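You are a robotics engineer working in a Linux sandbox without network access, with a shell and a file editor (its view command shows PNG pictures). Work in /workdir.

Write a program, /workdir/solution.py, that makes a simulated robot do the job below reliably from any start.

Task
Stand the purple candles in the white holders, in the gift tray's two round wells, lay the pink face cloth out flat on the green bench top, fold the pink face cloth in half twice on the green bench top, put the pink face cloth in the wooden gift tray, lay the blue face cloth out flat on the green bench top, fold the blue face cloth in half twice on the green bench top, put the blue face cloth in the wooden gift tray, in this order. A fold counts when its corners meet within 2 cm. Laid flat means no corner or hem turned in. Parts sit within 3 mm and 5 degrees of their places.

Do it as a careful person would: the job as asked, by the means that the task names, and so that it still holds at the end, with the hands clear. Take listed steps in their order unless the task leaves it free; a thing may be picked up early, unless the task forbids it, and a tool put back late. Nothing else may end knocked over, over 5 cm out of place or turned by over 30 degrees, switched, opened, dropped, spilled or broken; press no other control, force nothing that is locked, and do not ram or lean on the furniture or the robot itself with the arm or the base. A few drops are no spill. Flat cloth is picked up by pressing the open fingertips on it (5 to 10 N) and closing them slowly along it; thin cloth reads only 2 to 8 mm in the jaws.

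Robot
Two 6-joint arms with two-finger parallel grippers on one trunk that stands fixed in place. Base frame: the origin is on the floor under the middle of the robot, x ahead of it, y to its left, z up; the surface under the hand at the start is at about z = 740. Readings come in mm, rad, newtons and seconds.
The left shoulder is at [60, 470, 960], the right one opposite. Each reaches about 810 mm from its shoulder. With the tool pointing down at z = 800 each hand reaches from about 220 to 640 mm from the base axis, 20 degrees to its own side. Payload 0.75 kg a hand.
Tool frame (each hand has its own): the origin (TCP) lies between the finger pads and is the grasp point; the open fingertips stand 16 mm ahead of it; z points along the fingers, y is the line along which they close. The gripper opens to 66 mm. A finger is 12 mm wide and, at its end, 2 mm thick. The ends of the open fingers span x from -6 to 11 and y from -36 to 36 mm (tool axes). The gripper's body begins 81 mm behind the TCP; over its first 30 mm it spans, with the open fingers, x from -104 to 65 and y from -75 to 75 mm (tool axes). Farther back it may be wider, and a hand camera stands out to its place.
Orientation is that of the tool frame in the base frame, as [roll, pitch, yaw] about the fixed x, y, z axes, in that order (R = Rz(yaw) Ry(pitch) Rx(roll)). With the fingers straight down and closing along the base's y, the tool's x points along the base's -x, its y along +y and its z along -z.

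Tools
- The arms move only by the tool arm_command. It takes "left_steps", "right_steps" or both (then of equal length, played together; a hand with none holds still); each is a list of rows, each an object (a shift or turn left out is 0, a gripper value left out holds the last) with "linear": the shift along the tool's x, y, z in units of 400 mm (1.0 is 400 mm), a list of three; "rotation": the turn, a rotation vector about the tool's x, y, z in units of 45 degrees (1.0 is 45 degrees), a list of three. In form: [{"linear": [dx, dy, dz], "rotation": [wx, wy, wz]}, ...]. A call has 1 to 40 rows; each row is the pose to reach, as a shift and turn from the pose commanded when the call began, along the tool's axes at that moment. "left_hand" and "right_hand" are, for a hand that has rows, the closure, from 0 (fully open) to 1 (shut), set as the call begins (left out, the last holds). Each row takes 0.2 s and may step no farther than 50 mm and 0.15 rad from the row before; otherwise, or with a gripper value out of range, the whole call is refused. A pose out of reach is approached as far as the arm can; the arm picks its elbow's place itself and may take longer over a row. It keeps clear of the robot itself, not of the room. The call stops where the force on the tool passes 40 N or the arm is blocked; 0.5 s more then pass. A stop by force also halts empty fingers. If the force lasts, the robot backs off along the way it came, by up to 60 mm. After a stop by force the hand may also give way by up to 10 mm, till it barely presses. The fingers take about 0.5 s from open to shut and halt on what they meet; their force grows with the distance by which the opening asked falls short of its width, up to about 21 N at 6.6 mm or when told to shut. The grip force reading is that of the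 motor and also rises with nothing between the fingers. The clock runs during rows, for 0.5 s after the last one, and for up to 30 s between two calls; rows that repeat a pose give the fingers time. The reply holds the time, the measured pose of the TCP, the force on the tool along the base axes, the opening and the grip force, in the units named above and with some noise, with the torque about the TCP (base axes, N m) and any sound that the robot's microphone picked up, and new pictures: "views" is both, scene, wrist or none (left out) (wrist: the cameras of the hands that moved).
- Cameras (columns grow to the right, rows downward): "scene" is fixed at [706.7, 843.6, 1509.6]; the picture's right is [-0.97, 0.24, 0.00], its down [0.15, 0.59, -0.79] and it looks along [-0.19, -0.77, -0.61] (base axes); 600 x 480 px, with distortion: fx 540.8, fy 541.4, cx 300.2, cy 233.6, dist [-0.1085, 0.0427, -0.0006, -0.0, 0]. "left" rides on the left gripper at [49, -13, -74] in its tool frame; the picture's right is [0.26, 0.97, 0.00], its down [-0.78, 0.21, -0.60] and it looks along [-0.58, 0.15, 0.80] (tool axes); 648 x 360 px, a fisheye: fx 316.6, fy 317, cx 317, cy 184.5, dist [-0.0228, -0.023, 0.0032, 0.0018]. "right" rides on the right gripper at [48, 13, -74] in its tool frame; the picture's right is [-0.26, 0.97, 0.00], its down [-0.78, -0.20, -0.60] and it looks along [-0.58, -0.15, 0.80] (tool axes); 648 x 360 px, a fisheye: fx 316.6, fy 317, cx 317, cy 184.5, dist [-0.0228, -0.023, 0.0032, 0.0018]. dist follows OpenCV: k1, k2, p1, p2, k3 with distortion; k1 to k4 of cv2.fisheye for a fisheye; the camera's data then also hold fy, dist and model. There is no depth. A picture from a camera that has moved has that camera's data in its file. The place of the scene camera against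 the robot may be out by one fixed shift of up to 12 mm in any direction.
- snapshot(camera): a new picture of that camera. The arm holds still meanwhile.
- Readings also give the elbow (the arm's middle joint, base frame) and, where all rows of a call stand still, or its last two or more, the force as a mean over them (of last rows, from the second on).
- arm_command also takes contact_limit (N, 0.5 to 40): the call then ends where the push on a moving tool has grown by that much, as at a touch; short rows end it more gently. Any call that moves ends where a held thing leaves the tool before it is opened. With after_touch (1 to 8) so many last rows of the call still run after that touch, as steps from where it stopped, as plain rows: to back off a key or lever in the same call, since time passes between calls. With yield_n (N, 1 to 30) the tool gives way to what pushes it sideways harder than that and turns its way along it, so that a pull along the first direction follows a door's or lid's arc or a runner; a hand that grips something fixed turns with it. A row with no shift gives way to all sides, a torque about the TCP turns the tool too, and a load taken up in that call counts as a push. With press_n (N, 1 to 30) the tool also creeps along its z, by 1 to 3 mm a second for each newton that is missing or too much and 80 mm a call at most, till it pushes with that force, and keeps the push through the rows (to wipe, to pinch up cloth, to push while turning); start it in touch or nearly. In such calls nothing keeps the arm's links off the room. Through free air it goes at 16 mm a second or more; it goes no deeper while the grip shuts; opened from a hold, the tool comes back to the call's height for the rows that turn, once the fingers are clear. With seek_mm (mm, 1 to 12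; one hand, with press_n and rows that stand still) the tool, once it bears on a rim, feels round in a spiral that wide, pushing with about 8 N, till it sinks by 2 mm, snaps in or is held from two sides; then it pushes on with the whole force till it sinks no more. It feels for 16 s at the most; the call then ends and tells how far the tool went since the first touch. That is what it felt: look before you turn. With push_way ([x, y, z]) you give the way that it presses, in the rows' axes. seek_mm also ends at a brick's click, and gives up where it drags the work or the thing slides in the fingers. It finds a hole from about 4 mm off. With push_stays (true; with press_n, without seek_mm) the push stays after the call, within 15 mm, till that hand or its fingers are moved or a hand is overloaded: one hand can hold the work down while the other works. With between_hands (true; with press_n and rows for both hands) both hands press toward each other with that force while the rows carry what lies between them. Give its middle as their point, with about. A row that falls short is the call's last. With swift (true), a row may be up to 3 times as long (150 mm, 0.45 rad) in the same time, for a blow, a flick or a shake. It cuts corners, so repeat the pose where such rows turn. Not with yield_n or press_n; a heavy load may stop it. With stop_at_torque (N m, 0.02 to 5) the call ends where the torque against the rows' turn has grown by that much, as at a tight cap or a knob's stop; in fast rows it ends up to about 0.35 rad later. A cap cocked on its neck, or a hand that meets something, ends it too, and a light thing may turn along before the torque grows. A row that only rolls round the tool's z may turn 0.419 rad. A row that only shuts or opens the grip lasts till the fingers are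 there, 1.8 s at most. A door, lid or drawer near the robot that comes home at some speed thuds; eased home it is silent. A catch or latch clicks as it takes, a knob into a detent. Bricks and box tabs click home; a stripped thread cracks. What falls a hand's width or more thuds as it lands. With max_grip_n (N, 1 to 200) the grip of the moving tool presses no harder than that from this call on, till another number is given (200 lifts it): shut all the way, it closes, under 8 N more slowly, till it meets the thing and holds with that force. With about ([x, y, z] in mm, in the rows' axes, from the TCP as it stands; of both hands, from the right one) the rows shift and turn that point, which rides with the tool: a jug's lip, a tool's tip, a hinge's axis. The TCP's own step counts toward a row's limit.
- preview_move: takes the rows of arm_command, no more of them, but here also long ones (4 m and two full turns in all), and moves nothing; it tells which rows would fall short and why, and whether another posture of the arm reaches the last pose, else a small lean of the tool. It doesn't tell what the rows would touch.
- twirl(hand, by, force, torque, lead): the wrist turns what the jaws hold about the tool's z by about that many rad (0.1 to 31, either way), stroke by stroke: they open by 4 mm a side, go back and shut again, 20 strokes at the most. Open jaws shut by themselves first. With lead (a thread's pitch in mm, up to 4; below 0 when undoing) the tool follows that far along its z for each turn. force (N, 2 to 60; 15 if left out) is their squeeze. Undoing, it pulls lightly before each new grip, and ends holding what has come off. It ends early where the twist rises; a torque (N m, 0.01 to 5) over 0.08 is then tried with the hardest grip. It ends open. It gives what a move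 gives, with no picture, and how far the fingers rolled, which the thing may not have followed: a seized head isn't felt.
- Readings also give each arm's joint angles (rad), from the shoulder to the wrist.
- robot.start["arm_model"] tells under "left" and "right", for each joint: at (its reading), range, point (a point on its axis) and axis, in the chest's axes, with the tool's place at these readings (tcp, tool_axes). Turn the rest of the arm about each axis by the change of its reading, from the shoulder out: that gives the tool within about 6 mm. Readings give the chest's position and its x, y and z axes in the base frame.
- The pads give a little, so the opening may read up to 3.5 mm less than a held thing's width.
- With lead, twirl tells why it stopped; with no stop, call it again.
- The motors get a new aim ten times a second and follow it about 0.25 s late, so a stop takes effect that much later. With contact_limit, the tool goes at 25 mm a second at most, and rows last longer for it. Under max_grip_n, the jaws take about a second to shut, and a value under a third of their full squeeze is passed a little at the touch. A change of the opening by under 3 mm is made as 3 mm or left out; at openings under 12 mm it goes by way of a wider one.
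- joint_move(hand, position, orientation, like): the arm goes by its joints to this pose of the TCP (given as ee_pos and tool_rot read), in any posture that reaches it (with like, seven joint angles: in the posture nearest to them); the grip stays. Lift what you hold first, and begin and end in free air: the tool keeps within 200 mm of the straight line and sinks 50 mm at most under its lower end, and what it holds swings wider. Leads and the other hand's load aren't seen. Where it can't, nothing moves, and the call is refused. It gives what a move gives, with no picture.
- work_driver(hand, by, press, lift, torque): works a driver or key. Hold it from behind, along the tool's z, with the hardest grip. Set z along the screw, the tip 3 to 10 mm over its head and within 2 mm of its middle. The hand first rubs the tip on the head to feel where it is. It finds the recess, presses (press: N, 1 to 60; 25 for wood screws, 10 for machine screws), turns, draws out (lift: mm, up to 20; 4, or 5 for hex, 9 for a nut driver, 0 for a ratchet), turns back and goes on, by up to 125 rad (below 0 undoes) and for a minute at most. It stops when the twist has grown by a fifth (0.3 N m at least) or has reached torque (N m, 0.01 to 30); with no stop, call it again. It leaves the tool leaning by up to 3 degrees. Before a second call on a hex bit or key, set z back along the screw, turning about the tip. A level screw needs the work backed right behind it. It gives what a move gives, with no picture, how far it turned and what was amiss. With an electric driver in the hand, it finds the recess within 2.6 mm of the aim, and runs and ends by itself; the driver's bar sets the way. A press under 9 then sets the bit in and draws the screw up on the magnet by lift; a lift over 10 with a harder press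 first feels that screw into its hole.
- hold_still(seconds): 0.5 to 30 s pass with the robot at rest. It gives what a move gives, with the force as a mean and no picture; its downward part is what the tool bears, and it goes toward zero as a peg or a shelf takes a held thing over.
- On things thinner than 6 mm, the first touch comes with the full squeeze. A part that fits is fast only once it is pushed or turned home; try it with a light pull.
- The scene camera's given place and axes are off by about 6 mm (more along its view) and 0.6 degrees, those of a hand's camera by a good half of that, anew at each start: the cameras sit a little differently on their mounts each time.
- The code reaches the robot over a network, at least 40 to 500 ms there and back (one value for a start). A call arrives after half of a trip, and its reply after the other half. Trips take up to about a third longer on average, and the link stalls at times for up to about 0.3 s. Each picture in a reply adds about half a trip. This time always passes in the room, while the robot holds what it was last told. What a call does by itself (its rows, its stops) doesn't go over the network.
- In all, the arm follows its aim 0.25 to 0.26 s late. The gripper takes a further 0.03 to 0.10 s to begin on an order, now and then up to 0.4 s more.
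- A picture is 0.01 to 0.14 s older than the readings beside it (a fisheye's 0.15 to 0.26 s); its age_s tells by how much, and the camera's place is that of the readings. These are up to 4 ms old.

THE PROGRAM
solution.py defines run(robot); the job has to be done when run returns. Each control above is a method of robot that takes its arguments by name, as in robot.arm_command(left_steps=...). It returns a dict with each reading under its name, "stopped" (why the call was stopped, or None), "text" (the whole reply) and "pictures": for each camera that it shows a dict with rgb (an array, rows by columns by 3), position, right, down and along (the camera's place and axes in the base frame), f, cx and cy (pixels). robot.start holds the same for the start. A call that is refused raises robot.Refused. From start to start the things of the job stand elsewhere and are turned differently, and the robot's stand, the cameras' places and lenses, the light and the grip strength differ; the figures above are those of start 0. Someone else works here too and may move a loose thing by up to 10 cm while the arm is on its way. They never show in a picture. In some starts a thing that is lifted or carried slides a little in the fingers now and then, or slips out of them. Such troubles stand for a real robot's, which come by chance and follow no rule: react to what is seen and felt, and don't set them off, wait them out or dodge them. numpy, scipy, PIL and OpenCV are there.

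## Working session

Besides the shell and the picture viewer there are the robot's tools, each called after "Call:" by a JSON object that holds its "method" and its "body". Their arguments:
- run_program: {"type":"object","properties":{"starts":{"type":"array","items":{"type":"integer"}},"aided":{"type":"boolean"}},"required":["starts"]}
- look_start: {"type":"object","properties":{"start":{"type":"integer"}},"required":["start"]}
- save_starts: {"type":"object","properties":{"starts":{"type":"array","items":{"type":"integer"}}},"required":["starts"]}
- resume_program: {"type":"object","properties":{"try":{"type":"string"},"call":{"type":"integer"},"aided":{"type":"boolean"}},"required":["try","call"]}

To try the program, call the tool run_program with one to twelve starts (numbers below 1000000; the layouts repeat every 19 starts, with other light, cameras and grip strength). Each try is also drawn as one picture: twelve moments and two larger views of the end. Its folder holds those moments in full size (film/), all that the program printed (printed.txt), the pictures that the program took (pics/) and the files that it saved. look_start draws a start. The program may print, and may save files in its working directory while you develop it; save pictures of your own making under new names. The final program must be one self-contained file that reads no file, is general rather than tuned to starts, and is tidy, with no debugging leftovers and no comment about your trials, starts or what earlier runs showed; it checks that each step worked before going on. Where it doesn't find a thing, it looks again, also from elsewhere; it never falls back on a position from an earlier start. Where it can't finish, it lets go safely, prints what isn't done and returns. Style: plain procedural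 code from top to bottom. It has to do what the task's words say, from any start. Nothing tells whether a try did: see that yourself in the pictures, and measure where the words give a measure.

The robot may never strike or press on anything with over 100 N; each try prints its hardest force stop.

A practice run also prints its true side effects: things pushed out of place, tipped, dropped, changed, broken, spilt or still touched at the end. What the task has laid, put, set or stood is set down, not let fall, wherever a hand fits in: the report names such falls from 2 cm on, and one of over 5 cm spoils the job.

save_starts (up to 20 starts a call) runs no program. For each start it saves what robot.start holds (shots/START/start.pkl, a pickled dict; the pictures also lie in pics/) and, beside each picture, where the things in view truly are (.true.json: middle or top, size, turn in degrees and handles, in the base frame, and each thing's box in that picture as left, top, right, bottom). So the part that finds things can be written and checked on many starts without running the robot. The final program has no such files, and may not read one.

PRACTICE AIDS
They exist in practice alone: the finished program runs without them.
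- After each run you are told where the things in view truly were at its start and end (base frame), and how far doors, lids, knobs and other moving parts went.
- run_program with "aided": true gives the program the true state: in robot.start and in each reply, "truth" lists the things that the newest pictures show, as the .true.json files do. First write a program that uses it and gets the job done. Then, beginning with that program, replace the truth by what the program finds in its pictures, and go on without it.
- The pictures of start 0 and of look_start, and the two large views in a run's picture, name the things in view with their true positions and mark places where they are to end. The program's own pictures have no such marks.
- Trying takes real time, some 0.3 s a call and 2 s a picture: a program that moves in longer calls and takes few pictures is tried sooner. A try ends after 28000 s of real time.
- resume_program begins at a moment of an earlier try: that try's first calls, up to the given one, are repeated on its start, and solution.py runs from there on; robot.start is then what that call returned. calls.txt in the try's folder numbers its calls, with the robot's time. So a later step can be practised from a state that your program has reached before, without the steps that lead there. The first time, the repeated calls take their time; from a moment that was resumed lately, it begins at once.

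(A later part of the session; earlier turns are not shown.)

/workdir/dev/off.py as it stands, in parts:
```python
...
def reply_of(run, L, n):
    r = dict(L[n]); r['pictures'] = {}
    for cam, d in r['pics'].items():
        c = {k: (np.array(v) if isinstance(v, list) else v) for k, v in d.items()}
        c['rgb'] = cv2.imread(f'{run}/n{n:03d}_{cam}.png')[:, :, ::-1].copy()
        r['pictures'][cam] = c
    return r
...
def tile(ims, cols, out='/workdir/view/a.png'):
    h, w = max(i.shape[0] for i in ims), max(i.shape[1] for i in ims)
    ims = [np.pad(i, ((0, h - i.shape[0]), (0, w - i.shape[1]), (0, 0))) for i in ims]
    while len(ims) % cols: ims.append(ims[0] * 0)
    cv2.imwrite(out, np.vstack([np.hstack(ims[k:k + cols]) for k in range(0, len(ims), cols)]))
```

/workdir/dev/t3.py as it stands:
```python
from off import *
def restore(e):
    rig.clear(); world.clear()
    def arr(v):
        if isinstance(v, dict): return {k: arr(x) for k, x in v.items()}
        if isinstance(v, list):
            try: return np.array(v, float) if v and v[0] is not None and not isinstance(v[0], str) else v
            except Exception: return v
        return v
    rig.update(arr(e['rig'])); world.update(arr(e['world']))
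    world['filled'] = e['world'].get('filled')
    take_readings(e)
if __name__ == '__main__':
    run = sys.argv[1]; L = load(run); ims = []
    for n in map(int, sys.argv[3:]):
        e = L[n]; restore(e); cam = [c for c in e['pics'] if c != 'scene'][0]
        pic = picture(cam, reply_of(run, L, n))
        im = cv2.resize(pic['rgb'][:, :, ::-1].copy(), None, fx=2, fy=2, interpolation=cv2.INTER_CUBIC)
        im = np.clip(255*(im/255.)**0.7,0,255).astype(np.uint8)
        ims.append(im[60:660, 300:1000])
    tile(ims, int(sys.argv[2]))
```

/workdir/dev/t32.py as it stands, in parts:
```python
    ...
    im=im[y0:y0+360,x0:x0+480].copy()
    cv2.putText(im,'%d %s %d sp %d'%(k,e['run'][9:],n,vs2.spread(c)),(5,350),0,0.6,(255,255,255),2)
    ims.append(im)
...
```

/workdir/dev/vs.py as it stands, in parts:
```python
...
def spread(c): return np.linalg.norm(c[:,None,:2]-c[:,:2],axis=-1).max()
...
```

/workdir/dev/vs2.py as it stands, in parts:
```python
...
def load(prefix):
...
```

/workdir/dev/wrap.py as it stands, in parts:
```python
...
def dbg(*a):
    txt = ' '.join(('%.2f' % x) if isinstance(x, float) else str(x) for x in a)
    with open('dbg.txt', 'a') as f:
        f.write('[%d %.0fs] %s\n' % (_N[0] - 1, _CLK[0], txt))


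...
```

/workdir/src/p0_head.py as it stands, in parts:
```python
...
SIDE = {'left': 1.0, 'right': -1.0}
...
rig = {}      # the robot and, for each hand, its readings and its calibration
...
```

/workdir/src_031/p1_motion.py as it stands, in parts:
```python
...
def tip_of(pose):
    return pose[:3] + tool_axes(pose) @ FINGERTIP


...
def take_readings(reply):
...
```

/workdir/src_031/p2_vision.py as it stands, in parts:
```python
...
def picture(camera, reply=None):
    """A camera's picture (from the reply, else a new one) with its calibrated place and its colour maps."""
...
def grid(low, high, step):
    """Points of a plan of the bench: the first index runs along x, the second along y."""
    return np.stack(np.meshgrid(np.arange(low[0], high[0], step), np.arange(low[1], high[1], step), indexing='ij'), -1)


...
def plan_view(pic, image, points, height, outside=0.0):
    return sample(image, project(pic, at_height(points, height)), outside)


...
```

```bash
cd /workdir/dev && cat > t36.py <<'EOF'
from vs2 import *
import json
np.set_printoptions(precision=1, suppress=True, linewidth=200)
F,S=load(sys.argv[1])
def nums(s): return np.array([float(v) for v in re.findall(r'-?\d+\.?\d*',s)])
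X=[]
for e in F:
    if 'folds2' not in e: continue
    lines=[l for l in open('../runs/'+e['run']+'/dbg.txt') if e['n']<=int(l[1:].split()[0])<=e['N']['folds2']] 
    f2=[l for l in lines if 'fold 2 at' in l][-1]; v=nums(f2.split('fold 2 at')[1]); tip,edge=v[:3],v[4:6]
    tl=[l for l in lines if '] tail' in l][-1]; v=nums(tl.split('tail')[1]); tip0=v[3:6]
    c=e['folds2']; d=e['dragged']; c1=e['folds1']
    own=np.r_[c[[2,3],0].min()-c[[0,1],0].min(), c[3,1]-c[[0,1],1].min()]
    tail=c[[0,1],:2].min(0)
    top=np.r_[c[[2,3],0].min(),c[3,1]]
    print(e['run'][9:].rjust(3),e['n'],'own',own,'tip-edge',tip[:2]-edge,'z %.0f'%(tip[2]-740),'edge-true',edge-tail,'tip-top',tip[:2]-top,'drag: tip-nl',tip0-np.r_[d[3,:2],740],'nlz',d[3,2],'dep',e['depth'],'w',e['w'],'tailmove',tail-d[[0,1],:2].min(0),'z',c[:,2], f2.split()[-1])
    X.append(np.r_[own,tip[:2]-edge,edge-tail,tip[:2]-top,tip[2],e['depth'],e['w'],c[3,2],(c1[2]-c1[3])[:2]])
X=np.array(X); print(X.mean(0)); print(X.std(0)); np.set_printoptions(precision=2); print(np.corrcoef(X.T)[:2])
EOF
python3 t36.py 036
```

```text
 20 152 own [6. 4.] tip-edge [46.8 20.8] z 35 edge-true [ 8.  -1.8] tip-top [48.8 15. ] drag: tip-nl [ 21.6 -26.   14. ] nlz 11.0 dep 18.1 w 8.4 tailmove [-3.  1.] z [ 5. 17. 21. 24.] True
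 20 353 own [ 4. -3.] tip-edge [46.5 19.8] z 36 edge-true [ 5.6 -2.6] tip-top [48.1 20.2] drag: tip-nl [ 18.1 -23.8  17.1] nlz 18.0 dep 15.7 w 8.4 tailmove [-1. -3.] z [ 3.  9. 13. 24.] True
 35 257 own [5. 2.] tip-edge [44.7 21.9] z 36 edge-true [4.1 2.5] tip-top [43.8 22.4] drag: tip-nl [ 22.7 -24.7  18. ] nlz 10.0 dep 14.4 w 6.4 tailmove [ 0. -1.] z [ 3.  8. 15. 27.] True
 35 405 own [3. 4.] tip-edge [43.5 24.5] z 36 edge-true [5.8 2.9] tip-top [46.3 23.4] drag: tip-nl [ 16.3 -29.4  20.2] nlz 8.0 dep 13.7 w 7.2 tailmove [ 1. -1.] z [ 3. 13. 18. 29.] True
 36 216 own [7. 3.] tip-edge [44.5 23.4] z 36 edge-true [ 4.  -2.9] tip-top [41.5 17.5] drag: tip-nl [ 22.6 -20.1  19.6] nlz 16.0 dep 13.4 w 7.0 tailmove [1. 0.] z [ 3.  9. 19. 28.] True
100 184 own [1. 7.] tip-edge [45.2 20.5] z 36 edge-true [4.3 5.5] tip-top [48.5 19. ] drag: tip-nl [ 26.9 -20.7  19.8] nlz 10.0 dep 14.2 w 6.6 tailmove [ 1. -1.] z [ 5. 12. 18. 27.] True
100 342 own [-1.  2.] tip-edge [43.6 24. ] z 36 edge-true [5.6 0.4] tip-top [50.2 22.4] drag: tip-nl [ 34.1 -14.8  22. ] nlz 12.0 dep 12.4 w 7.5 tailmove [1. 0.] z [ 3.  8. 11. 29.] True
114 146 own [3. 6.] tip-edge [43.2 23.5] z 36 edge-true [ 4.3 -0.2] tip-top [44.5 17.3] drag: tip-nl [ 19.8 -19.4  16.7] nlz 8.0 dep 13.5 w 5.8 tailmove [1. 1.] z [ 3.  9. 14. 24.] True
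114 283 own [2. 8.] tip-edge [42.7 27.4] z 36 edge-true [ 6.9 -1.5] tip-top [47.6 17.9] drag: tip-nl [ 24.5 -15.7  18.5] nlz 27.0 dep 15.7 w 4.3 tailmove [ 0. -1.] z [ 3. 10. 15. 22.] True
134 134 own [8. 6.] tip-edge [44.5 23.1] z 36 edge-true [6.4 3.3] tip-top [42.9 20.4] drag: tip-nl [ 15.  -27.9  14.1] nlz 18.0 dep 15.4 w 6.6 tailmove [0. 0.] z [ 3. 16. 19. 21.] True
134 323 own [10.  6.] tip-edge [46.1 22.5] z 36 edge-true [6.8 5.7] tip-top [42.9 22.2] drag: tip-nl [ 16.4 -23.5  15.5] nlz 11.0 dep 15.8 w 7.4 tailmove [ 0. -1.] z [ 3. 18. 19. 28.] True
138 149 own [ 8. -3.] tip-edge [47.5 22.5] z 35 edge-true [6.  0.1] tip-top [45.5 25.6] drag: tip-nl [ 24.6 -20.1  17.1] nlz 6.0 dep 15.0 w 6.7 tailmove [-1. -1.] z [ 5. 12. 13. 27.] True
138 274 own [7. 3.] tip-edge [42.7 26.2] z 37 edge-true [6.1 1.1] tip-top [41.8 24.3] drag: tip-nl [ 28.7 -24.1  14.9] nlz 14.0 dep 16.5 w 9.1 tailmove [0. 0.] z [ 3. 10. 15. 18.] True
143 169 own [-3. -4.] tip-edge [45.4 21.6] z 36 edge-true [-1.9 -0.2] tip-top [46.5 25.4] drag: tip-nl [ 33.6 -13.4  19.5] nlz 7.0 dep 13.9 w 7.6 tailmove [-2. -1.] z [ 3.  9. 11. 24.] True
143 316 own [ 0. -8.] tip-edge [44.9 19.7] z 35 edge-true [ 1.9 -2.3] tip-top [46.8 25.4] drag: tip-nl [ 32.5 -17.5  19.2] nlz 13.0 dep 12.6 w 6.2 tailmove [-1.  0.] z [ 3.  7.  8. 24.] True
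144 158 own [-6. 12.] tip-edge [43.2 21.5] z 35 edge-true [ 1.3 10.8] tip-top [50.5 20.3] drag: tip-nl [ 20.8 -18.4  15.6] nlz 19.0 dep 15.6 w 6.2 tailmove [0. 0.] z [ 3.  5. 20. 19.] True
146 182 own [-2. -3.] tip-edge [47.1 18.5] z 36 edge-true [-0.3 -0.4] tip-top [48.8 21.1] drag: tip-nl [ 21.3 -21.6  15.6] nlz 4.0 dep 16.6 w 6.3 tailmove [0. 0.] z [ 4.  9. 13. 26.] True
146 318 own [ 4. -2.] tip-edge [45.6 21.8] z 36 edge-true [ 0.1 -0.4] tip-top [41.7 23.4] drag: tip-nl [ 22.7 -19.6  14.2] nlz 5.0 dep 15.0 w 6.6 tailmove [-2. -1.] z [ 3. 11. 14. 27.] True
164 140 own [5. 4.] tip-edge [43.8 24. ] z 36 edge-true [ 1.7 -3. ] tip-top [40.5 17. ] drag: tip-nl [ 10.3 -14.2  14.9] nlz 12.0 dep 16.8 w 7.2 tailmove [0. 0.] z [ 3. 12. 17. 32.] True
164 312 own [5. 5.] tip-edge [45.4 20.6] z 37 edge-true [ 1.5 -0.9] tip-top [41.9 14.7] drag: tip-nl [ 14.1 -18.1  13.1] nlz 11.0 dep 17.7 w 6.2 tailmove [ 0. -3.] z [ 4. 10. 19. 28.] True
176 166 own [2. 6.] tip-edge [44.3 25.3] z 34 edge-true [1.6 2.4] tip-top [43.9 21.7] drag: tip-nl [ 31.1 -19.8  21.6] nlz 24.0 dep 13.3 w 7.2 tailmove [1. 0.] z [ 4. 13. 21. 25.] True
176 301 own [0. 8.] tip-edge [40.7 25.5] z 36 edge-true [ 3.3 -0.3] tip-top [44.  17.2] drag: tip-nl [ 34.8 -14.5  18.6] nlz 28.0 dep 15.5 w 5.4 tailmove [-1.  0.] z [ 3. 13. 18. 25.] True
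[  3.1   2.9  44.6  22.7   3.8   0.8  45.3  20.6 775.7  15.    6.8  25.4   1.   -6.8]
[3.9 4.7 1.6 2.2 2.6 3.3 3.  3.2 0.6 1.5 1.  3.3 3.8 3.3]
[[ 1.   -0.    0.27  0.18  0.59 -0.22 -0.65 -0.1   0.2   0.28  0.3   0.2   0.32 -0.45]
 [-0.    1.   -0.56  0.49  0.3   0.55 -0.04 -0.57 -0.01  0.22 -0.27 -0.17  0.06  0.32]]
```

```bash
cd /workdir/dev && cat > t37.py <<'EOF'
from t3 import *
import vs2
tag=sys.argv[2]; sel=[int(x) for x in sys.argv[4:]]
F,S=vs2.load(sys.argv[1])
E=[e for e in F+S if tag in e]
print(len(E))
ims=[]
for k in sel:
    e=E[k]; run='../runs/'+e['run']; L=load(run); n=e['N'][tag]; restore(L[n]); pic=picture('right',reply_of(run,L,n))
    c=e[tag]; o=c[3,:2]
    pts=grid(o-35,o+55,0.4); h=c[3,2]+2.7
    im=plan_view(pic,pic['rgb'],pts,h)[:,:,::-1]
    lg=pic['log']; g=np.sqrt(sum((cv2.Sobel(lg,cv2.CV_32F,*d)**2).sum(2) for d in ((1,0),(0,1))))/8
    gm=plan_view(pic,g,pts,h); gm=np.clip(gm/0.12*255,0,255)[...,None]*np.ones(3)
    im=np.hstack([im,gm]).astype(np.uint8).copy()
    cv2.putText(im,'%d %s %d sp %d'%(k,e['run'][9:],n,vs2.spread(c)),(5,220),0,0.5,(255,255,255),1)
    ims.append(im)
tile(ims,int(sys.argv[3]))
EOF
python3 t37.py 036 check3d 4 1 2 3 4 5 6 7 8 9 10 11 12 13 14 15 16 && cp ../view/a.png ../view/b.png && python3 t37.py 036 check2y 4 0 1 2 3 4 5 6 7 8 9 10 11 12 13 14 15
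```

```text
19
22
```

View /workdir/view/b.png

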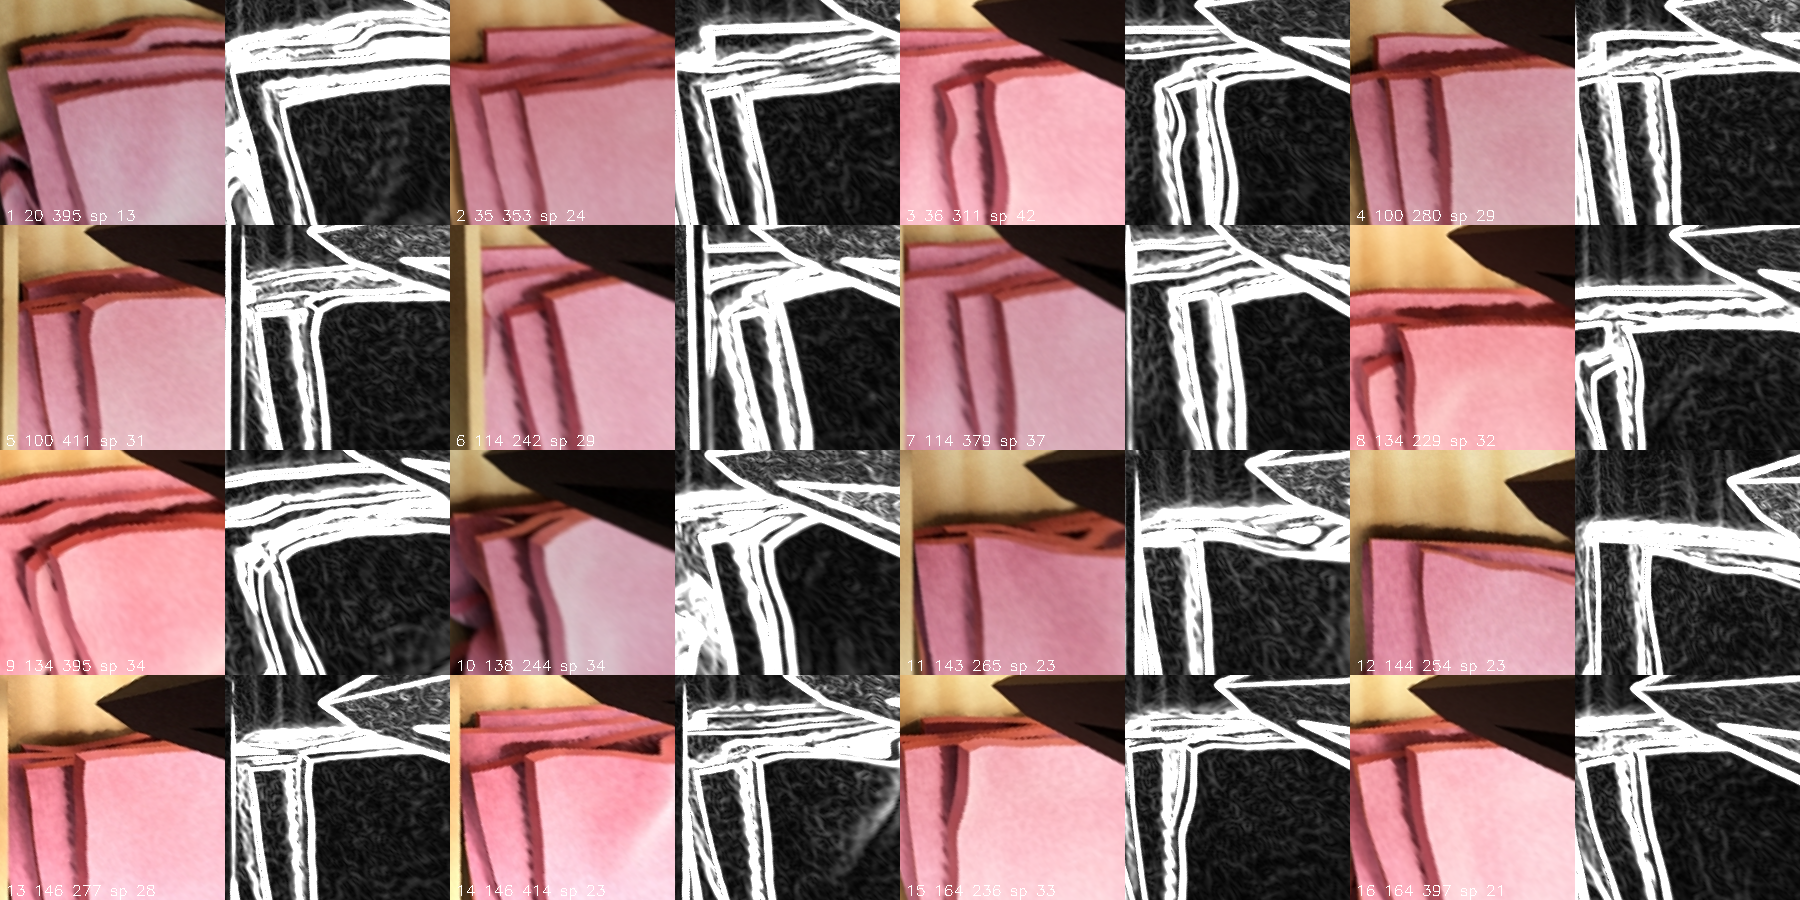

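View /workdir/view/a.png

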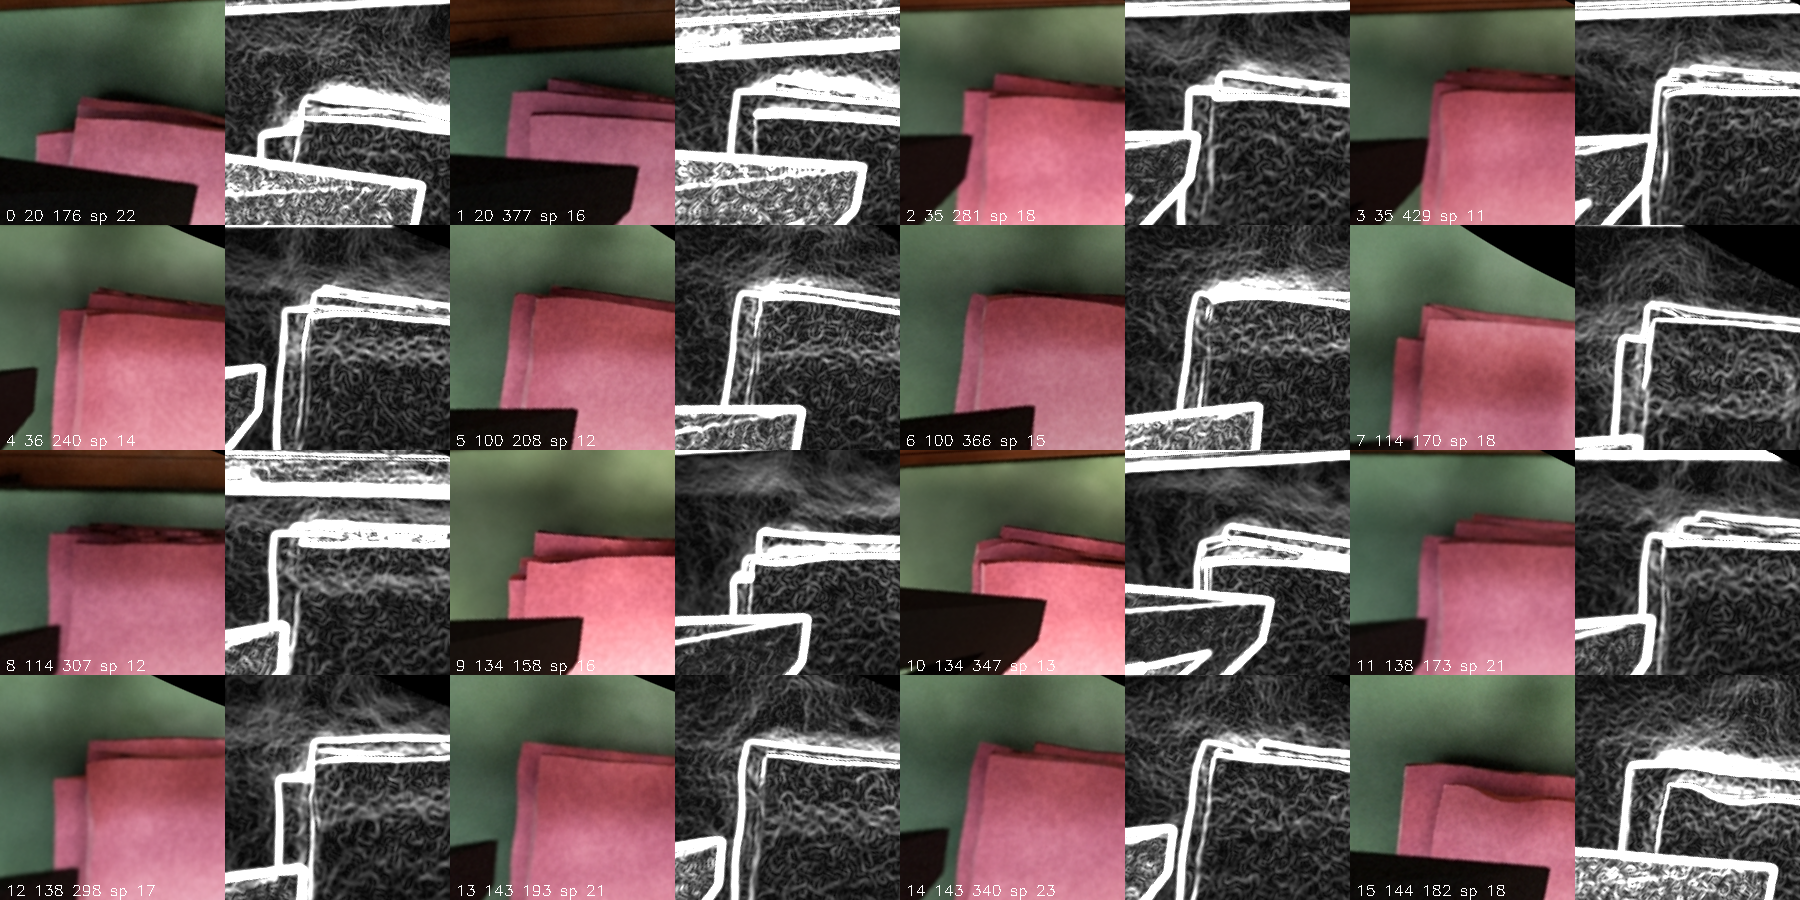

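```bash
cd /workdir/dev && cat > t38.py <<'EOF'
from vs2 import *
from t3 import load as loadlog, restore, reply_of
from off import *
np.set_printoptions(precision=1, suppress=True, linewidth=220)
F,S=load.__globals__['load'](sys.argv[1]) if False else __import__('vs2').load(sys.argv[1])
def nums(s): return np.array([float(v) for v in re.findall(r'-?\d+\.?\d*',s)])
X=[]; cache={}
for e in F:
    if 'folds1' not in e or 'down' not in e: continue
    lines=[l for l in open('../runs/'+e['run']+'/dbg.txt') if e['n']<=int(l[1:].split()[0])<=e['N']['folds1']] 
    g=nums([l for l in lines if '] goals' in l][-1].split('goals')[1]); t=nums([l for l in lines if 'taut tips' in l][-1].split('tips')[1])
    L=cache.setdefault(e['run'],loadlog('../runs/'+e['run'])); restore(L[e['N']['arc']]); take_readings(L[e['N']['down']])
    for i,(h,top,low) in enumerate((('left',2,3),('right',1,0))):
        goal=g[2*i:2*i+2]; taut=t[3*i:3*i+3]; tip=tip_of(rig[h]['pose']); gath=g[4+i]
        c=e['folds1']; err=(c[top]-c[low])[:2]
        want=goal+[gath-1.5+3.5*SIDE[h],-SIDE[h]*17-6]
        row=np.r_[err,tip[:2]-want,tip[2]-740,goal-e['arc'][low,:2],tip[:2]-c[top,:2],gath,e['pw'][-2+i],(c[low]-e['arc'][low])[:2],c[top,2],(e['down'][top]-c[top])]
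        X.append(np.r_[i,row])
        print(e['run'][9:].rjust(3),h[0],'err',err,'track',row[2:5],'sight',row[5:7],'tip-top',row[7:9],'g',gath,'w',row[10],'lowmove',row[11:13],'z',row[13],'down-final',row[14:])
X=np.array(X)
for i in (0,1):
    Y=X[X[:,0]==i][:,1:]; np.set_printoptions(precision=1); print(Y.mean(0)); print(Y.std(0)); np.set_printoptions(precision=2); print(np.corrcoef(Y.T)[:2])
EOF
python3 t38.py 036
```

```text
 20 l err [ 6. -4.] track [-0.5 -3.9 14.7] sight [-1.1 -0.4] tip-top [ 19.4 -27.3] g 30.0 w 3.9 lowmove [5. 4.] z 15.0 down-final [ 21. -17.   3.]
 20 r err [-2.  2.] track [ 5.5 -3.6 14.1] sight [ 4.6 -3.3] tip-top [32.1 -2.9] g 23.0 w 3.9 lowmove [-2.  5.] z 22.0 down-final [ 25. -14.  -3.]
 20 l err [ -6. -10.] track [ 0.4  0.4 16.6] sight [3.  0.8] tip-top [ 46.4 -10.8] g 31.0 w 3.6 lowmove [-4. -1.] z 19.0 down-final [46.  1.  2.]
 20 r err [-1. -8.] track [ 1.7  0.3 15.4] sight [ 6.6 -4.7] tip-top [33.3 13.6] g 26.0 w 4.2 lowmove [-3.  1.] z 18.0 down-final [29.  1.  1.]
 35 l err [ -3. -12.] track [-0.2 -0.7 14.2] sight [-4.8 -0.1] tip-top [26.  -5.8] g 24.0 w 3.6 lowmove [-2. -6.] z 11.0 down-final [28.  4. 17.]
 35 r err [-2. -8.] track [ 3.9 -1.2 16.2] sight [0.3 5.2] tip-top [22.2 30. ] g 20.0 w 3.6 lowmove [-1. -7.] z 7.0 down-final [20. 16. 29.]
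 35 l err [ -1. -10.] track [ 2.5  2.1 14.3] sight [-6.  -0.4] tip-top [25.5 -6.3] g 22.0 w 4.0 lowmove [-4. -5.] z 13.0 down-final [27.  6. 17.]
 35 r err [ 2. -8.] track [ 2.8 -0.2 16.1] sight [2.3 2.4] tip-top [26.1 24.2] g 21.0 w 3.6 lowmove [-7. -3.] z 19.0 down-final [33.  6.  5.]
 36 l err [ 2. -4.] track [ 1.6  2.7 17. ] sight [-0.8 -0.9] tip-top [ 29.8 -15.2] g 30.0 w 4.5 lowmove [ 1. -2.] z 20.0 down-final [32.  0.  2.]
 36 r err [ 2. -2.] track [-0.2 -0.1 15.5] sight [-0.8  2.7] tip-top [25.  16.6] g 26.0 w 3.8 lowmove [-7. -1.] z 15.0 down-final [29.  1.  3.]
100 l err [-1. -8.] track [ 1.7  2.2 14.6] sight [-3.6 -1. ] tip-top [ 28.1 -14.8] g 25.0 w 3.9 lowmove [-2.  1.] z 21.0 down-final [28. -1. -3.]
100 r err [11. -4.] track [ 2.4 -1.8 14.7] sight [-3.  -0.1] tip-top [ 6.4 12.1] g 18.0 w 2.4 lowmove [-5.  1.] z 17.0 down-final [12.  1.  0.]
100 l err [ 2. -5.] track [ 2.4  3.8 14.5] sight [2.3 1.6] tip-top [31.7 -9.6] g 26.0 w 4.2 lowmove [-1. -3.] z 21.0 down-final [31.  7. -1.]
100 r err [ 4. -5.] track [ 1.5  1.2 14.8] sight [-5.3  0.2] tip-top [14.2 19.4] g 27.0 w 3.0 lowmove [ 0. -2.] z 9.0 down-final [19.  9. 26.]
114 l err [ 9. -6.] track [ 4.4  0.3 17.9] sight [ 1.  -4.7] tip-top [ 25.4 -18.4] g 28.0 w 3.2 lowmove [ 1. -3.] z 16.0 down-final [23. -2. 13.]
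114 r err [0. 1.] track [ 0.3  1.2 15.5] sight [-4.2 -4.2] tip-top [18.1  8. ] g 24.0 w 3.6 lowmove [-3. -1.] z 13.0 down-final [21.  1. 15.]
114 l err [-2. -9.] track [ 3.8  4.5 16. ] sight [ 1.5 -2. ] tip-top [ 36.3 -11.5] g 28.0 w 4.0 lowmove [1. 0.] z 18.0 down-final [34.  1.  3.]
114 r err [ 4. -7.] track [ 0.8  2.  13.7] sight [-5.4 -4. ] tip-top [13.4 18. ] g 27.0 w 4.0 lowmove [ 0. -2.] z 19.0 down-final [20.  7. -1.]
134 l err [  6. -10.] track [ 7.4 -0.  16.5] sight [-5.5  1. ] tip-top [ 29.9 -11. ] g 27.0 w 4.3 lowmove [-5. -1.] z 13.0 down-final [28.  1. 18.]
134 r err [11. -3.] track [ 1.9  1.7 14.4] sight [ 9.3 -3.9] tip-top [29.2 13.8] g 25.0 w 2.7 lowmove [-9. -2.] z 17.0 down-final [23.  2.  6.]
134 l err [  0. -12.] track [-1.2 -3.9 14.7] sight [-1.6  1. ] tip-top [ 30.2 -10.9] g 32.0 w 2.7 lowmove [ 1. -3.] z 12.0 down-final [30. -8. 19.]
134 r err [ 7. -5.] track [ 2.8 -2.9 12.4] sight [ 9.2 -3.8] tip-top [27.  12.3] g 22.0 w 2.7 lowmove [-5. -3.] z 20.0 down-final [20.  1. -4.]
138 l err [ 3. -8.] track [ 2.3  0.8 11.4] sight [-0.4  0.3] tip-top [ 13.9 -18.9] g 24.0 w 3.8 lowmove [11.  5.] z 19.0 down-final [15. -5. -5.]
138 r err [ 3. -5.] track [ 1.   0.  12.8] sight [2.  3.6] tip-top [19.  14.6] g 25.0 w 2.9 lowmove [1. 5.] z 17.0 down-final [19.  0.  0.]
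138 l err [ 3. -2.] track [ 1.3 -2.3 14.9] sight [-5.   3.8] tip-top [ 25.3 -19.5] g 29.0 w 2.6 lowmove [-1.  0.] z 19.0 down-final [25. -6. 13.]
138 r err [2. 0.] track [ 0.4 -3.8 14. ] sight [2.9 2.5] tip-top [26.3  9.7] g 28.0 w 5.0 lowmove [-2.  0.] z 14.0 down-final [22.  0. 21.]
143 l err [-1. -5.] track [ 0.8  2.1 14.1] sight [-2.3 -2.5] tip-top [ 24.5 -19.4] g 23.0 w 3.8 lowmove [0. 1.] z 23.0 down-final [27. -3. -6.]
143 r err [-2. -4.] track [ 1.3 -1.7 15.7] sight [-4.4  0.3] tip-top [23.9 13.6] g 25.0 w 3.8 lowmove [-5.  0.] z 18.0 down-final [28. -2.  1.]
143 l err [ 4. -9.] track [ 3.2  3.2 14.3] sight [ 0.  -2.2] tip-top [ 24.2 -12. ] g 26.0 w 4.3 lowmove [ 3. -1.] z 27.0 down-final [ 26.   4. -10.]
143 r err [ 5. -7.] track [ 2.9 -2.3 13.9] sight [-1.1 -0.2] tip-top [22.8 14.5] g 26.0 w 3.8 lowmove [-5.  1.] z 17.0 down-final [28.  0.  3.]
144 l err [-6.  2.] track [-5.  -7.  13.2] sight [-2.6  2.2] tip-top [  4.4 -41.8] g 18.0 w 3.2 lowmove [14. 12.] z 20.0 down-final [ 25. -26.   2.]
144 r err [-11.   8.] track [-0.7  5.6 17. ] sight [2.4 5.9] tip-top [33.7  3.5] g 21.0 w 3.2 lowmove [-5. 11.] z 5.0 down-final [ 28. -16.  28.]
146 l err [-2. -7.] track [ 4.4 -0.8 12.8] sight [-3.7 -3.5] tip-top [ 22.7 -20.3] g 21.0 w 4.5 lowmove [3. 0.] z 12.0 down-final [23. -6. 19.]
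146 r err [ 1. -3.] track [ 2.5  2.4 13.2] sight [-2.4  1.3] tip-top [20.1 16.7] g 23.0 w 2.8 lowmove [-3.  1.] z 16.0 down-final [21.  2. 18.]
146 l err [-1. -9.] track [ 4.8  0.5 12.8] sight [-1.7 -2.5] tip-top [ 31.1 -15. ] g 25.0 w 4.5 lowmove [ 0. -1.] z 16.0 down-final [33.  0.  5.]
146 r err [ 1. -5.] track [ 2.8  0.9 14.2] sight [-0.6  0.6] tip-top [22.2 17.5] g 24.0 w 4.2 lowmove [-2.  0.] z 17.0 down-final [27.  1. -1.]
164 l err [-2. -5.] track [ 2.9  1.3 17.6] sight [0.5 0.7] tip-top [ 40.4 -14. ] g 31.0 w 3.8 lowmove [-2. -2.] z 15.0 down-final [41. -5. 11.]
164 r err [-1. -3.] track [ 4.6 -1.4 15. ] sight [-4.2 -0.3] tip-top [23.4 11.3] g 25.0 w 3.8 lowmove [-2.  1.] z 17.0 down-final [29. -5.  1.]
164 l err [ 2. -8.] track [ 3.7  0.5 16.8] sight [-2.1 -0.1] tip-top [ 28.6 -14.6] g 30.0 w 3.5 lowmove [3. 0.] z 10.0 down-final [ 28. -20.  22.]
164 r err [-2. -4.] track [ 0.  -2.  15.2] sight [-6.8  1.3] tip-top [22.2 14.3] g 24.0 w 4.2 lowmove [-8.  0.] z 16.0 down-final [29. -3.  4.]
176 l err [ 4. -4.] track [ 4.3  2.7 17. ] sight [-0.8 -1.4] tip-top [  8.5 -24.7] g 21.0 w 2.8 lowmove [14.  7.] z 12.0 down-final [  7. -13.  26.]
176 r err [4. 3.] track [ 1.   4.8 13.9] sight [-2.   2.7] tip-top [20.   9.5] g 26.0 w 4.1 lowmove [-4.  6.] z 18.0 down-final [26. -6.  2.]
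176 l err [ 5. -5.] track [-0.3 -0.5 14.9] sight [ 0.6 -0.6] tip-top [ 26.3 -16.1] g 28.0 w 3.5 lowmove [-1. -3.] z 14.0 down-final [26. -5. 11.]
176 r err [-1. -5.] track [ 2.2 -1.1 15.2] sight [-1.9  3.6] tip-top [23.3 18.5] g 25.0 w 4.1 lowmove [-2.  0.] z 19.0 down-final [28.  0.  1.]
[  1.   -6.8   2.    0.4  15.   -1.5  -0.5  26.3 -16.3  26.3   3.7   1.6  -0.   16.6  27.5  -4.2   8.1]
[3.8 3.3 2.6 2.7 1.7 2.5 1.9 9.1 7.7 3.7 0.6 5.2 4.  4.3 7.7 8.2 9.9]
[[ 1.    0.08  0.42  0.12  0.27  0.06 -0.21 -0.21  0.01  0.26 -0.07  0.05 -0.1  -0.07 -0.52  0.02  0.13]
 [ 0.08  1.   -0.38 -0.32  0.03  0.09  0.23 -0.5  -0.81 -0.25 -0.24  0.51  0.63  0.29 -0.28 -0.57 -0.16]]
[ 1.6 -3.3  1.9 -0.1 14.7 -0.1  0.4 22.9 14.  24.1  3.6 -3.6  0.5 15.9 24.4  0.1  7. ]
[ 4.6  3.9  1.5  2.4  1.1  4.5  3.1  6.4  6.5  2.4  0.6  2.6  3.6  4.1  4.9  6.6 10.3]
[[ 1.   -0.39  0.14 -0.18 -0.58  0.17 -0.41 -0.48  0.19  0.05 -0.4  -0.17 -0.4   0.41 -0.51  0.42 -0.37]
 [-0.39  1.   -0.32  0.39  0.16  0.04  0.2   0.27 -0.77 -0.03  0.03 -0.12  0.73 -0.29  0.04 -0.77  0.27]]
```

```bash
cd /workdir/dev && cat > t39.py <<'EOF'
import numpy as np
r=np.random.default_rng(0); N=200000
n=lambda s,*k:r.normal(size=(N,)+k)*s
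def sim(b1,b2,bx,b2x,s1=(4.2,3.5),s2=(3.9,4.6),pair=2.5):
    y=n(s1[1]*0.9)
    eR=np.c_[n(s1[0])+bx,b1+y+n(1.5)]; eL=np.c_[n(s1[0])+bx,b1-3+y+n(1.5)]
    nr=np.zeros((N,2)); fr=eR
    nl=np.c_[np.minimum(0,fr[:,0])-np.minimum(0,eL[:,0])+b2x+n(s2[0]), np.minimum(0,fr[:,1])+b2+n(s2[1])]
    fl=nl+np.c_[eL[:,0],-19.5-eL[:,1]+n(2.2)]
    c0=np.stack([nr,fr,fl,nl],1)
    c=c0+n(1,4,2)*[[3,3],[1.3,1.6],[1.3,1.2],[2,2]]+[[0,1.7],[0,-3.5],[1,0.4],[-2,1.4]]
    c[:,2:,1]+=n(pair,1)
    sp=lambda c:np.linalg.norm(c[:,:,None]-c[:,None],axis=-1).max((1,2))
    m=c[:,3]-c.min(1)+n(1.8,2)
    return np.maximum(sp(c),sp(c0)),m,eR+n(1.5,2),eL+n(1.5,2)
for b1 in (-3,-5):
  for b2 in (4,7,9):
    for bx,b2x in ((0,0),(1,2),(1,4)):
        sp,m,eR,eL=sim(b1,b2,bx,b2x)
        s='b1 %d b2 %d bx %d %d P %.2f |'%(b1,b2,bx,b2x,(sp<=20).mean())
        for T in (19,17):
            ok=np.linalg.norm(m,axis=1)<T; s+=' T%d acc %.2f bad %.3f |'%(T,ok.mean(),(sp[ok]>20).mean())
        ok=(np.linalg.norm(m,axis=1)<18)&(eR[:,0]<8)&(eL[:,0]<8)&(eL[:,1]>-14); s+=' F1 acc %.2f bad %.3f'%(ok.mean(),(sp[ok]>20).mean())
        print(s)
EOF
python3 t39.py
```

```text
b1 -3 b2 4 bx 0 0 P 0.59 | T19 acc 0.74 bad 0.292 | T17 acc 0.59 bad 0.259 | F1 acc 0.61 bad 0.262
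b1 -3 b2 4 bx 1 2 P 0.56 | T19 acc 0.73 bad 0.312 | T17 acc 0.57 bad 0.277 | F1 acc 0.56 bad 0.272
b1 -3 b2 4 bx 1 4 P 0.54 | T19 acc 0.69 bad 0.332 | T17 acc 0.54 bad 0.299 | F1 acc 0.53 bad 0.291
b1 -3 b2 7 bx 0 0 P 0.63 | T19 acc 0.69 bad 0.205 | T17 acc 0.53 bad 0.167 | F1 acc 0.55 bad 0.169
b1 -3 b2 7 bx 1 2 P 0.61 | T19 acc 0.67 bad 0.223 | T17 acc 0.51 bad 0.185 | F1 acc 0.51 bad 0.178
b1 -3 b2 7 bx 1 4 P 0.59 | T19 acc 0.64 bad 0.235 | T17 acc 0.48 bad 0.198 | F1 acc 0.48 bad 0.190
b1 -3 b2 9 bx 0 0 P 0.60 | T19 acc 0.63 bad 0.180 | T17 acc 0.46 bad 0.136 | F1 acc 0.50 bad 0.139
b1 -3 b2 9 bx 1 2 P 0.59 | T19 acc 0.61 bad 0.191 | T17 acc 0.45 bad 0.146 | F1 acc 0.46 bad 0.141
b1 -3 b2 9 bx 1 4 P 0.57 | T19 acc 0.58 bad 0.197 | T17 acc 0.41 bad 0.156 | F1 acc 0.43 bad 0.147
b1 -5 b2 4 bx 0 0 P 0.63 | T19 acc 0.83 bad 0.297 | T17 acc 0.70 bad 0.279 | F1 acc 0.66 bad 0.274
b1 -5 b2 4 bx 1 2 P 0.61 | T19 acc 0.81 bad 0.319 | T17 acc 0.68 bad 0.299 | F1 acc 0.62 bad 0.287
b1 -5 b2 4 bx 1 4 P 0.58 | T19 acc 0.79 bad 0.338 | T17 acc 0.65 bad 0.319 | F1 acc 0.60 bad 0.303
b1 -5 b2 7 bx 0 0 P 0.68 | T19 acc 0.76 bad 0.206 | T17 acc 0.62 bad 0.184 | F1 acc 0.60 bad 0.177
b1 -5 b2 7 bx 1 2 P 0.66 | T19 acc 0.75 bad 0.223 | T17 acc 0.60 bad 0.200 | F1 acc 0.56 bad 0.183
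b1 -5 b2 7 bx 1 4 P 0.63 | T19 acc 0.72 bad 0.240 | T17 acc 0.57 bad 0.218 | F1 acc 0.53 bad 0.199
b1 -5 b2 9 bx 0 0 P 0.65 | T19 acc 0.69 bad 0.179 | T17 acc 0.54 bad 0.150 | F1 acc 0.54 bad 0.141
b1 -5 b2 9 bx 1 2 P 0.64 | T19 acc 0.68 bad 0.189 | T17 acc 0.52 bad 0.160 | F1 acc 0.50 bad 0.144
b1 -5 b2 9 bx 1 4 P 0.62 | T19 acc 0.65 bad 0.198 | T17 acc 0.49 bad 0.172 | F1 acc 0.47 bad 0.152
```

```bash
cd /workdir/dev && cat > t39.py <<'EOF'
import numpy as np
r=np.random.default_rng(0); N=200000
n=lambda s,*k:r.normal(size=(N,)+k)*s
def sim(b1,b2,bx,b2x,slack=3,tn=1.0,s1=(4.2,3.5),s2=(3.9,4.6),pair=2.5):
    y=n(s1[1]*0.9)
    eR=np.c_[n(s1[0])+bx,b1+y+n(1.3)]; eL=np.c_[n(s1[0])+bx,b1-slack+y+n(1.3)]
    nr=np.zeros((N,2)); fr=eR
    nl=np.c_[np.minimum(0,fr[:,0])-np.minimum(0,eL[:,0])+b2x+n(s2[0]), np.minimum(0,fr[:,1])+b2+n(s2[1])]
    fl=nl+np.c_[eL[:,0],-19.5-eL[:,1]+n(2.2)]
    c0=np.stack([nr,fr,fl,nl],1)
    c=c0+tn*(n(1,4,2)*[[3,3],[1.3,1.6],[1.3,1.2],[2,2]]+[[0,1.7],[0,-3.5],[1,0.4],[-2,1.4]])
    c[:,2:,1]+=n(pair*tn,1)
    D=lambda c:np.linalg.norm(c[:,:,None]-c[:,None],axis=-1).reshape(N,16)
    m=c[:,3]-c.min(1)+n(1.8,2)
    return np.maximum(D(c).max(1),D(c0).max(1)),m,D(c).argmax(1),D(c0+n(1.5,4,2)).max(1),c
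for slack,b1,b2 in ((3,-5,7),(9,-1,4),(9,-2,5),(14,1,2)):
  for tn in (1,0.6):
        sp,m,w,s0,c=sim(b1,b2,0,0,slack,tn)
        s='slack %d b1 %d b2 %d tn %.1f P %.2f |'%(slack,b1,b2,tn,(sp<=20).mean())
        ok=np.linalg.norm(m,axis=1)<18; s+=' acc %.2f bad %.3f %s|'%(ok.mean(),(sp[ok]>20).mean(),(np.bincount(w[ok&(sp>20)],minlength=16)[[1,2,3,6,7,11]]/ok.sum()).round(3))
        for T in (17,14):
            ok=(np.linalg.norm(m,axis=1)<18)&(s0<T); s+=' bench%d acc %.2f bad %.3f'%(T,ok.mean(),(sp[ok]>20).mean())
        print(s)
EOF
python3 t39.py
```

```text
slack 3 b1 -5 b2 7 tn 1.0 P 0.68 | acc 0.69 bad 0.191 [0.026 0.126 0.004 0.001 0.019 0.015]| bench17 acc 0.53 bad 0.115 bench14 acc 0.32 bad 0.077
slack 3 b1 -5 b2 7 tn 0.6 P 0.84 | acc 0.80 bad 0.093 [0.003 0.073 0.001 0.001 0.008 0.007]| bench17 acc 0.62 bad 0.025 bench14 acc 0.37 bad 0.008
slack 9 b1 -1 b2 4 tn 1.0 P 0.83 | acc 0.85 bad 0.107 [0.004 0.069 0.005 0.009 0.01  0.01 ]| bench17 acc 0.72 bad 0.053 bench14 acc 0.53 bad 0.030
slack 9 b1 -1 b2 4 tn 0.6 P 0.92 | acc 0.91 bad 0.056 [0.    0.033 0.001 0.015 0.003 0.003]| bench17 acc 0.77 bad 0.009 bench14 acc 0.56 bad 0.002
slack 9 b1 -2 b2 5 tn 1.0 P 0.85 | acc 0.84 bad 0.085 [0.007 0.049 0.005 0.005 0.012 0.007]| bench17 acc 0.75 bad 0.050 bench14 acc 0.58 bad 0.032
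slack 9 b1 -2 b2 5 tn 0.6 P 0.94 | acc 0.92 bad 0.037 [0.    0.022 0.002 0.007 0.004 0.002]| bench17 acc 0.82 bad 0.008 bench14 acc 0.62 bad 0.002
slack 14 b1 1 b2 2 tn 1.0 P 0.89 | acc 0.94 bad 0.086 [0.002 0.044 0.006 0.025 0.005 0.005]| bench17 acc 0.81 bad 0.029 bench14 acc 0.66 bad 0.016
slack 14 b1 1 b2 2 tn 0.6 P 0.93 | acc 0.97 bad 0.057 [0.    0.016 0.001 0.037 0.001 0.001]| bench17 acc 0.84 bad 0.005 bench14 acc 0.68 bad 0.001
```

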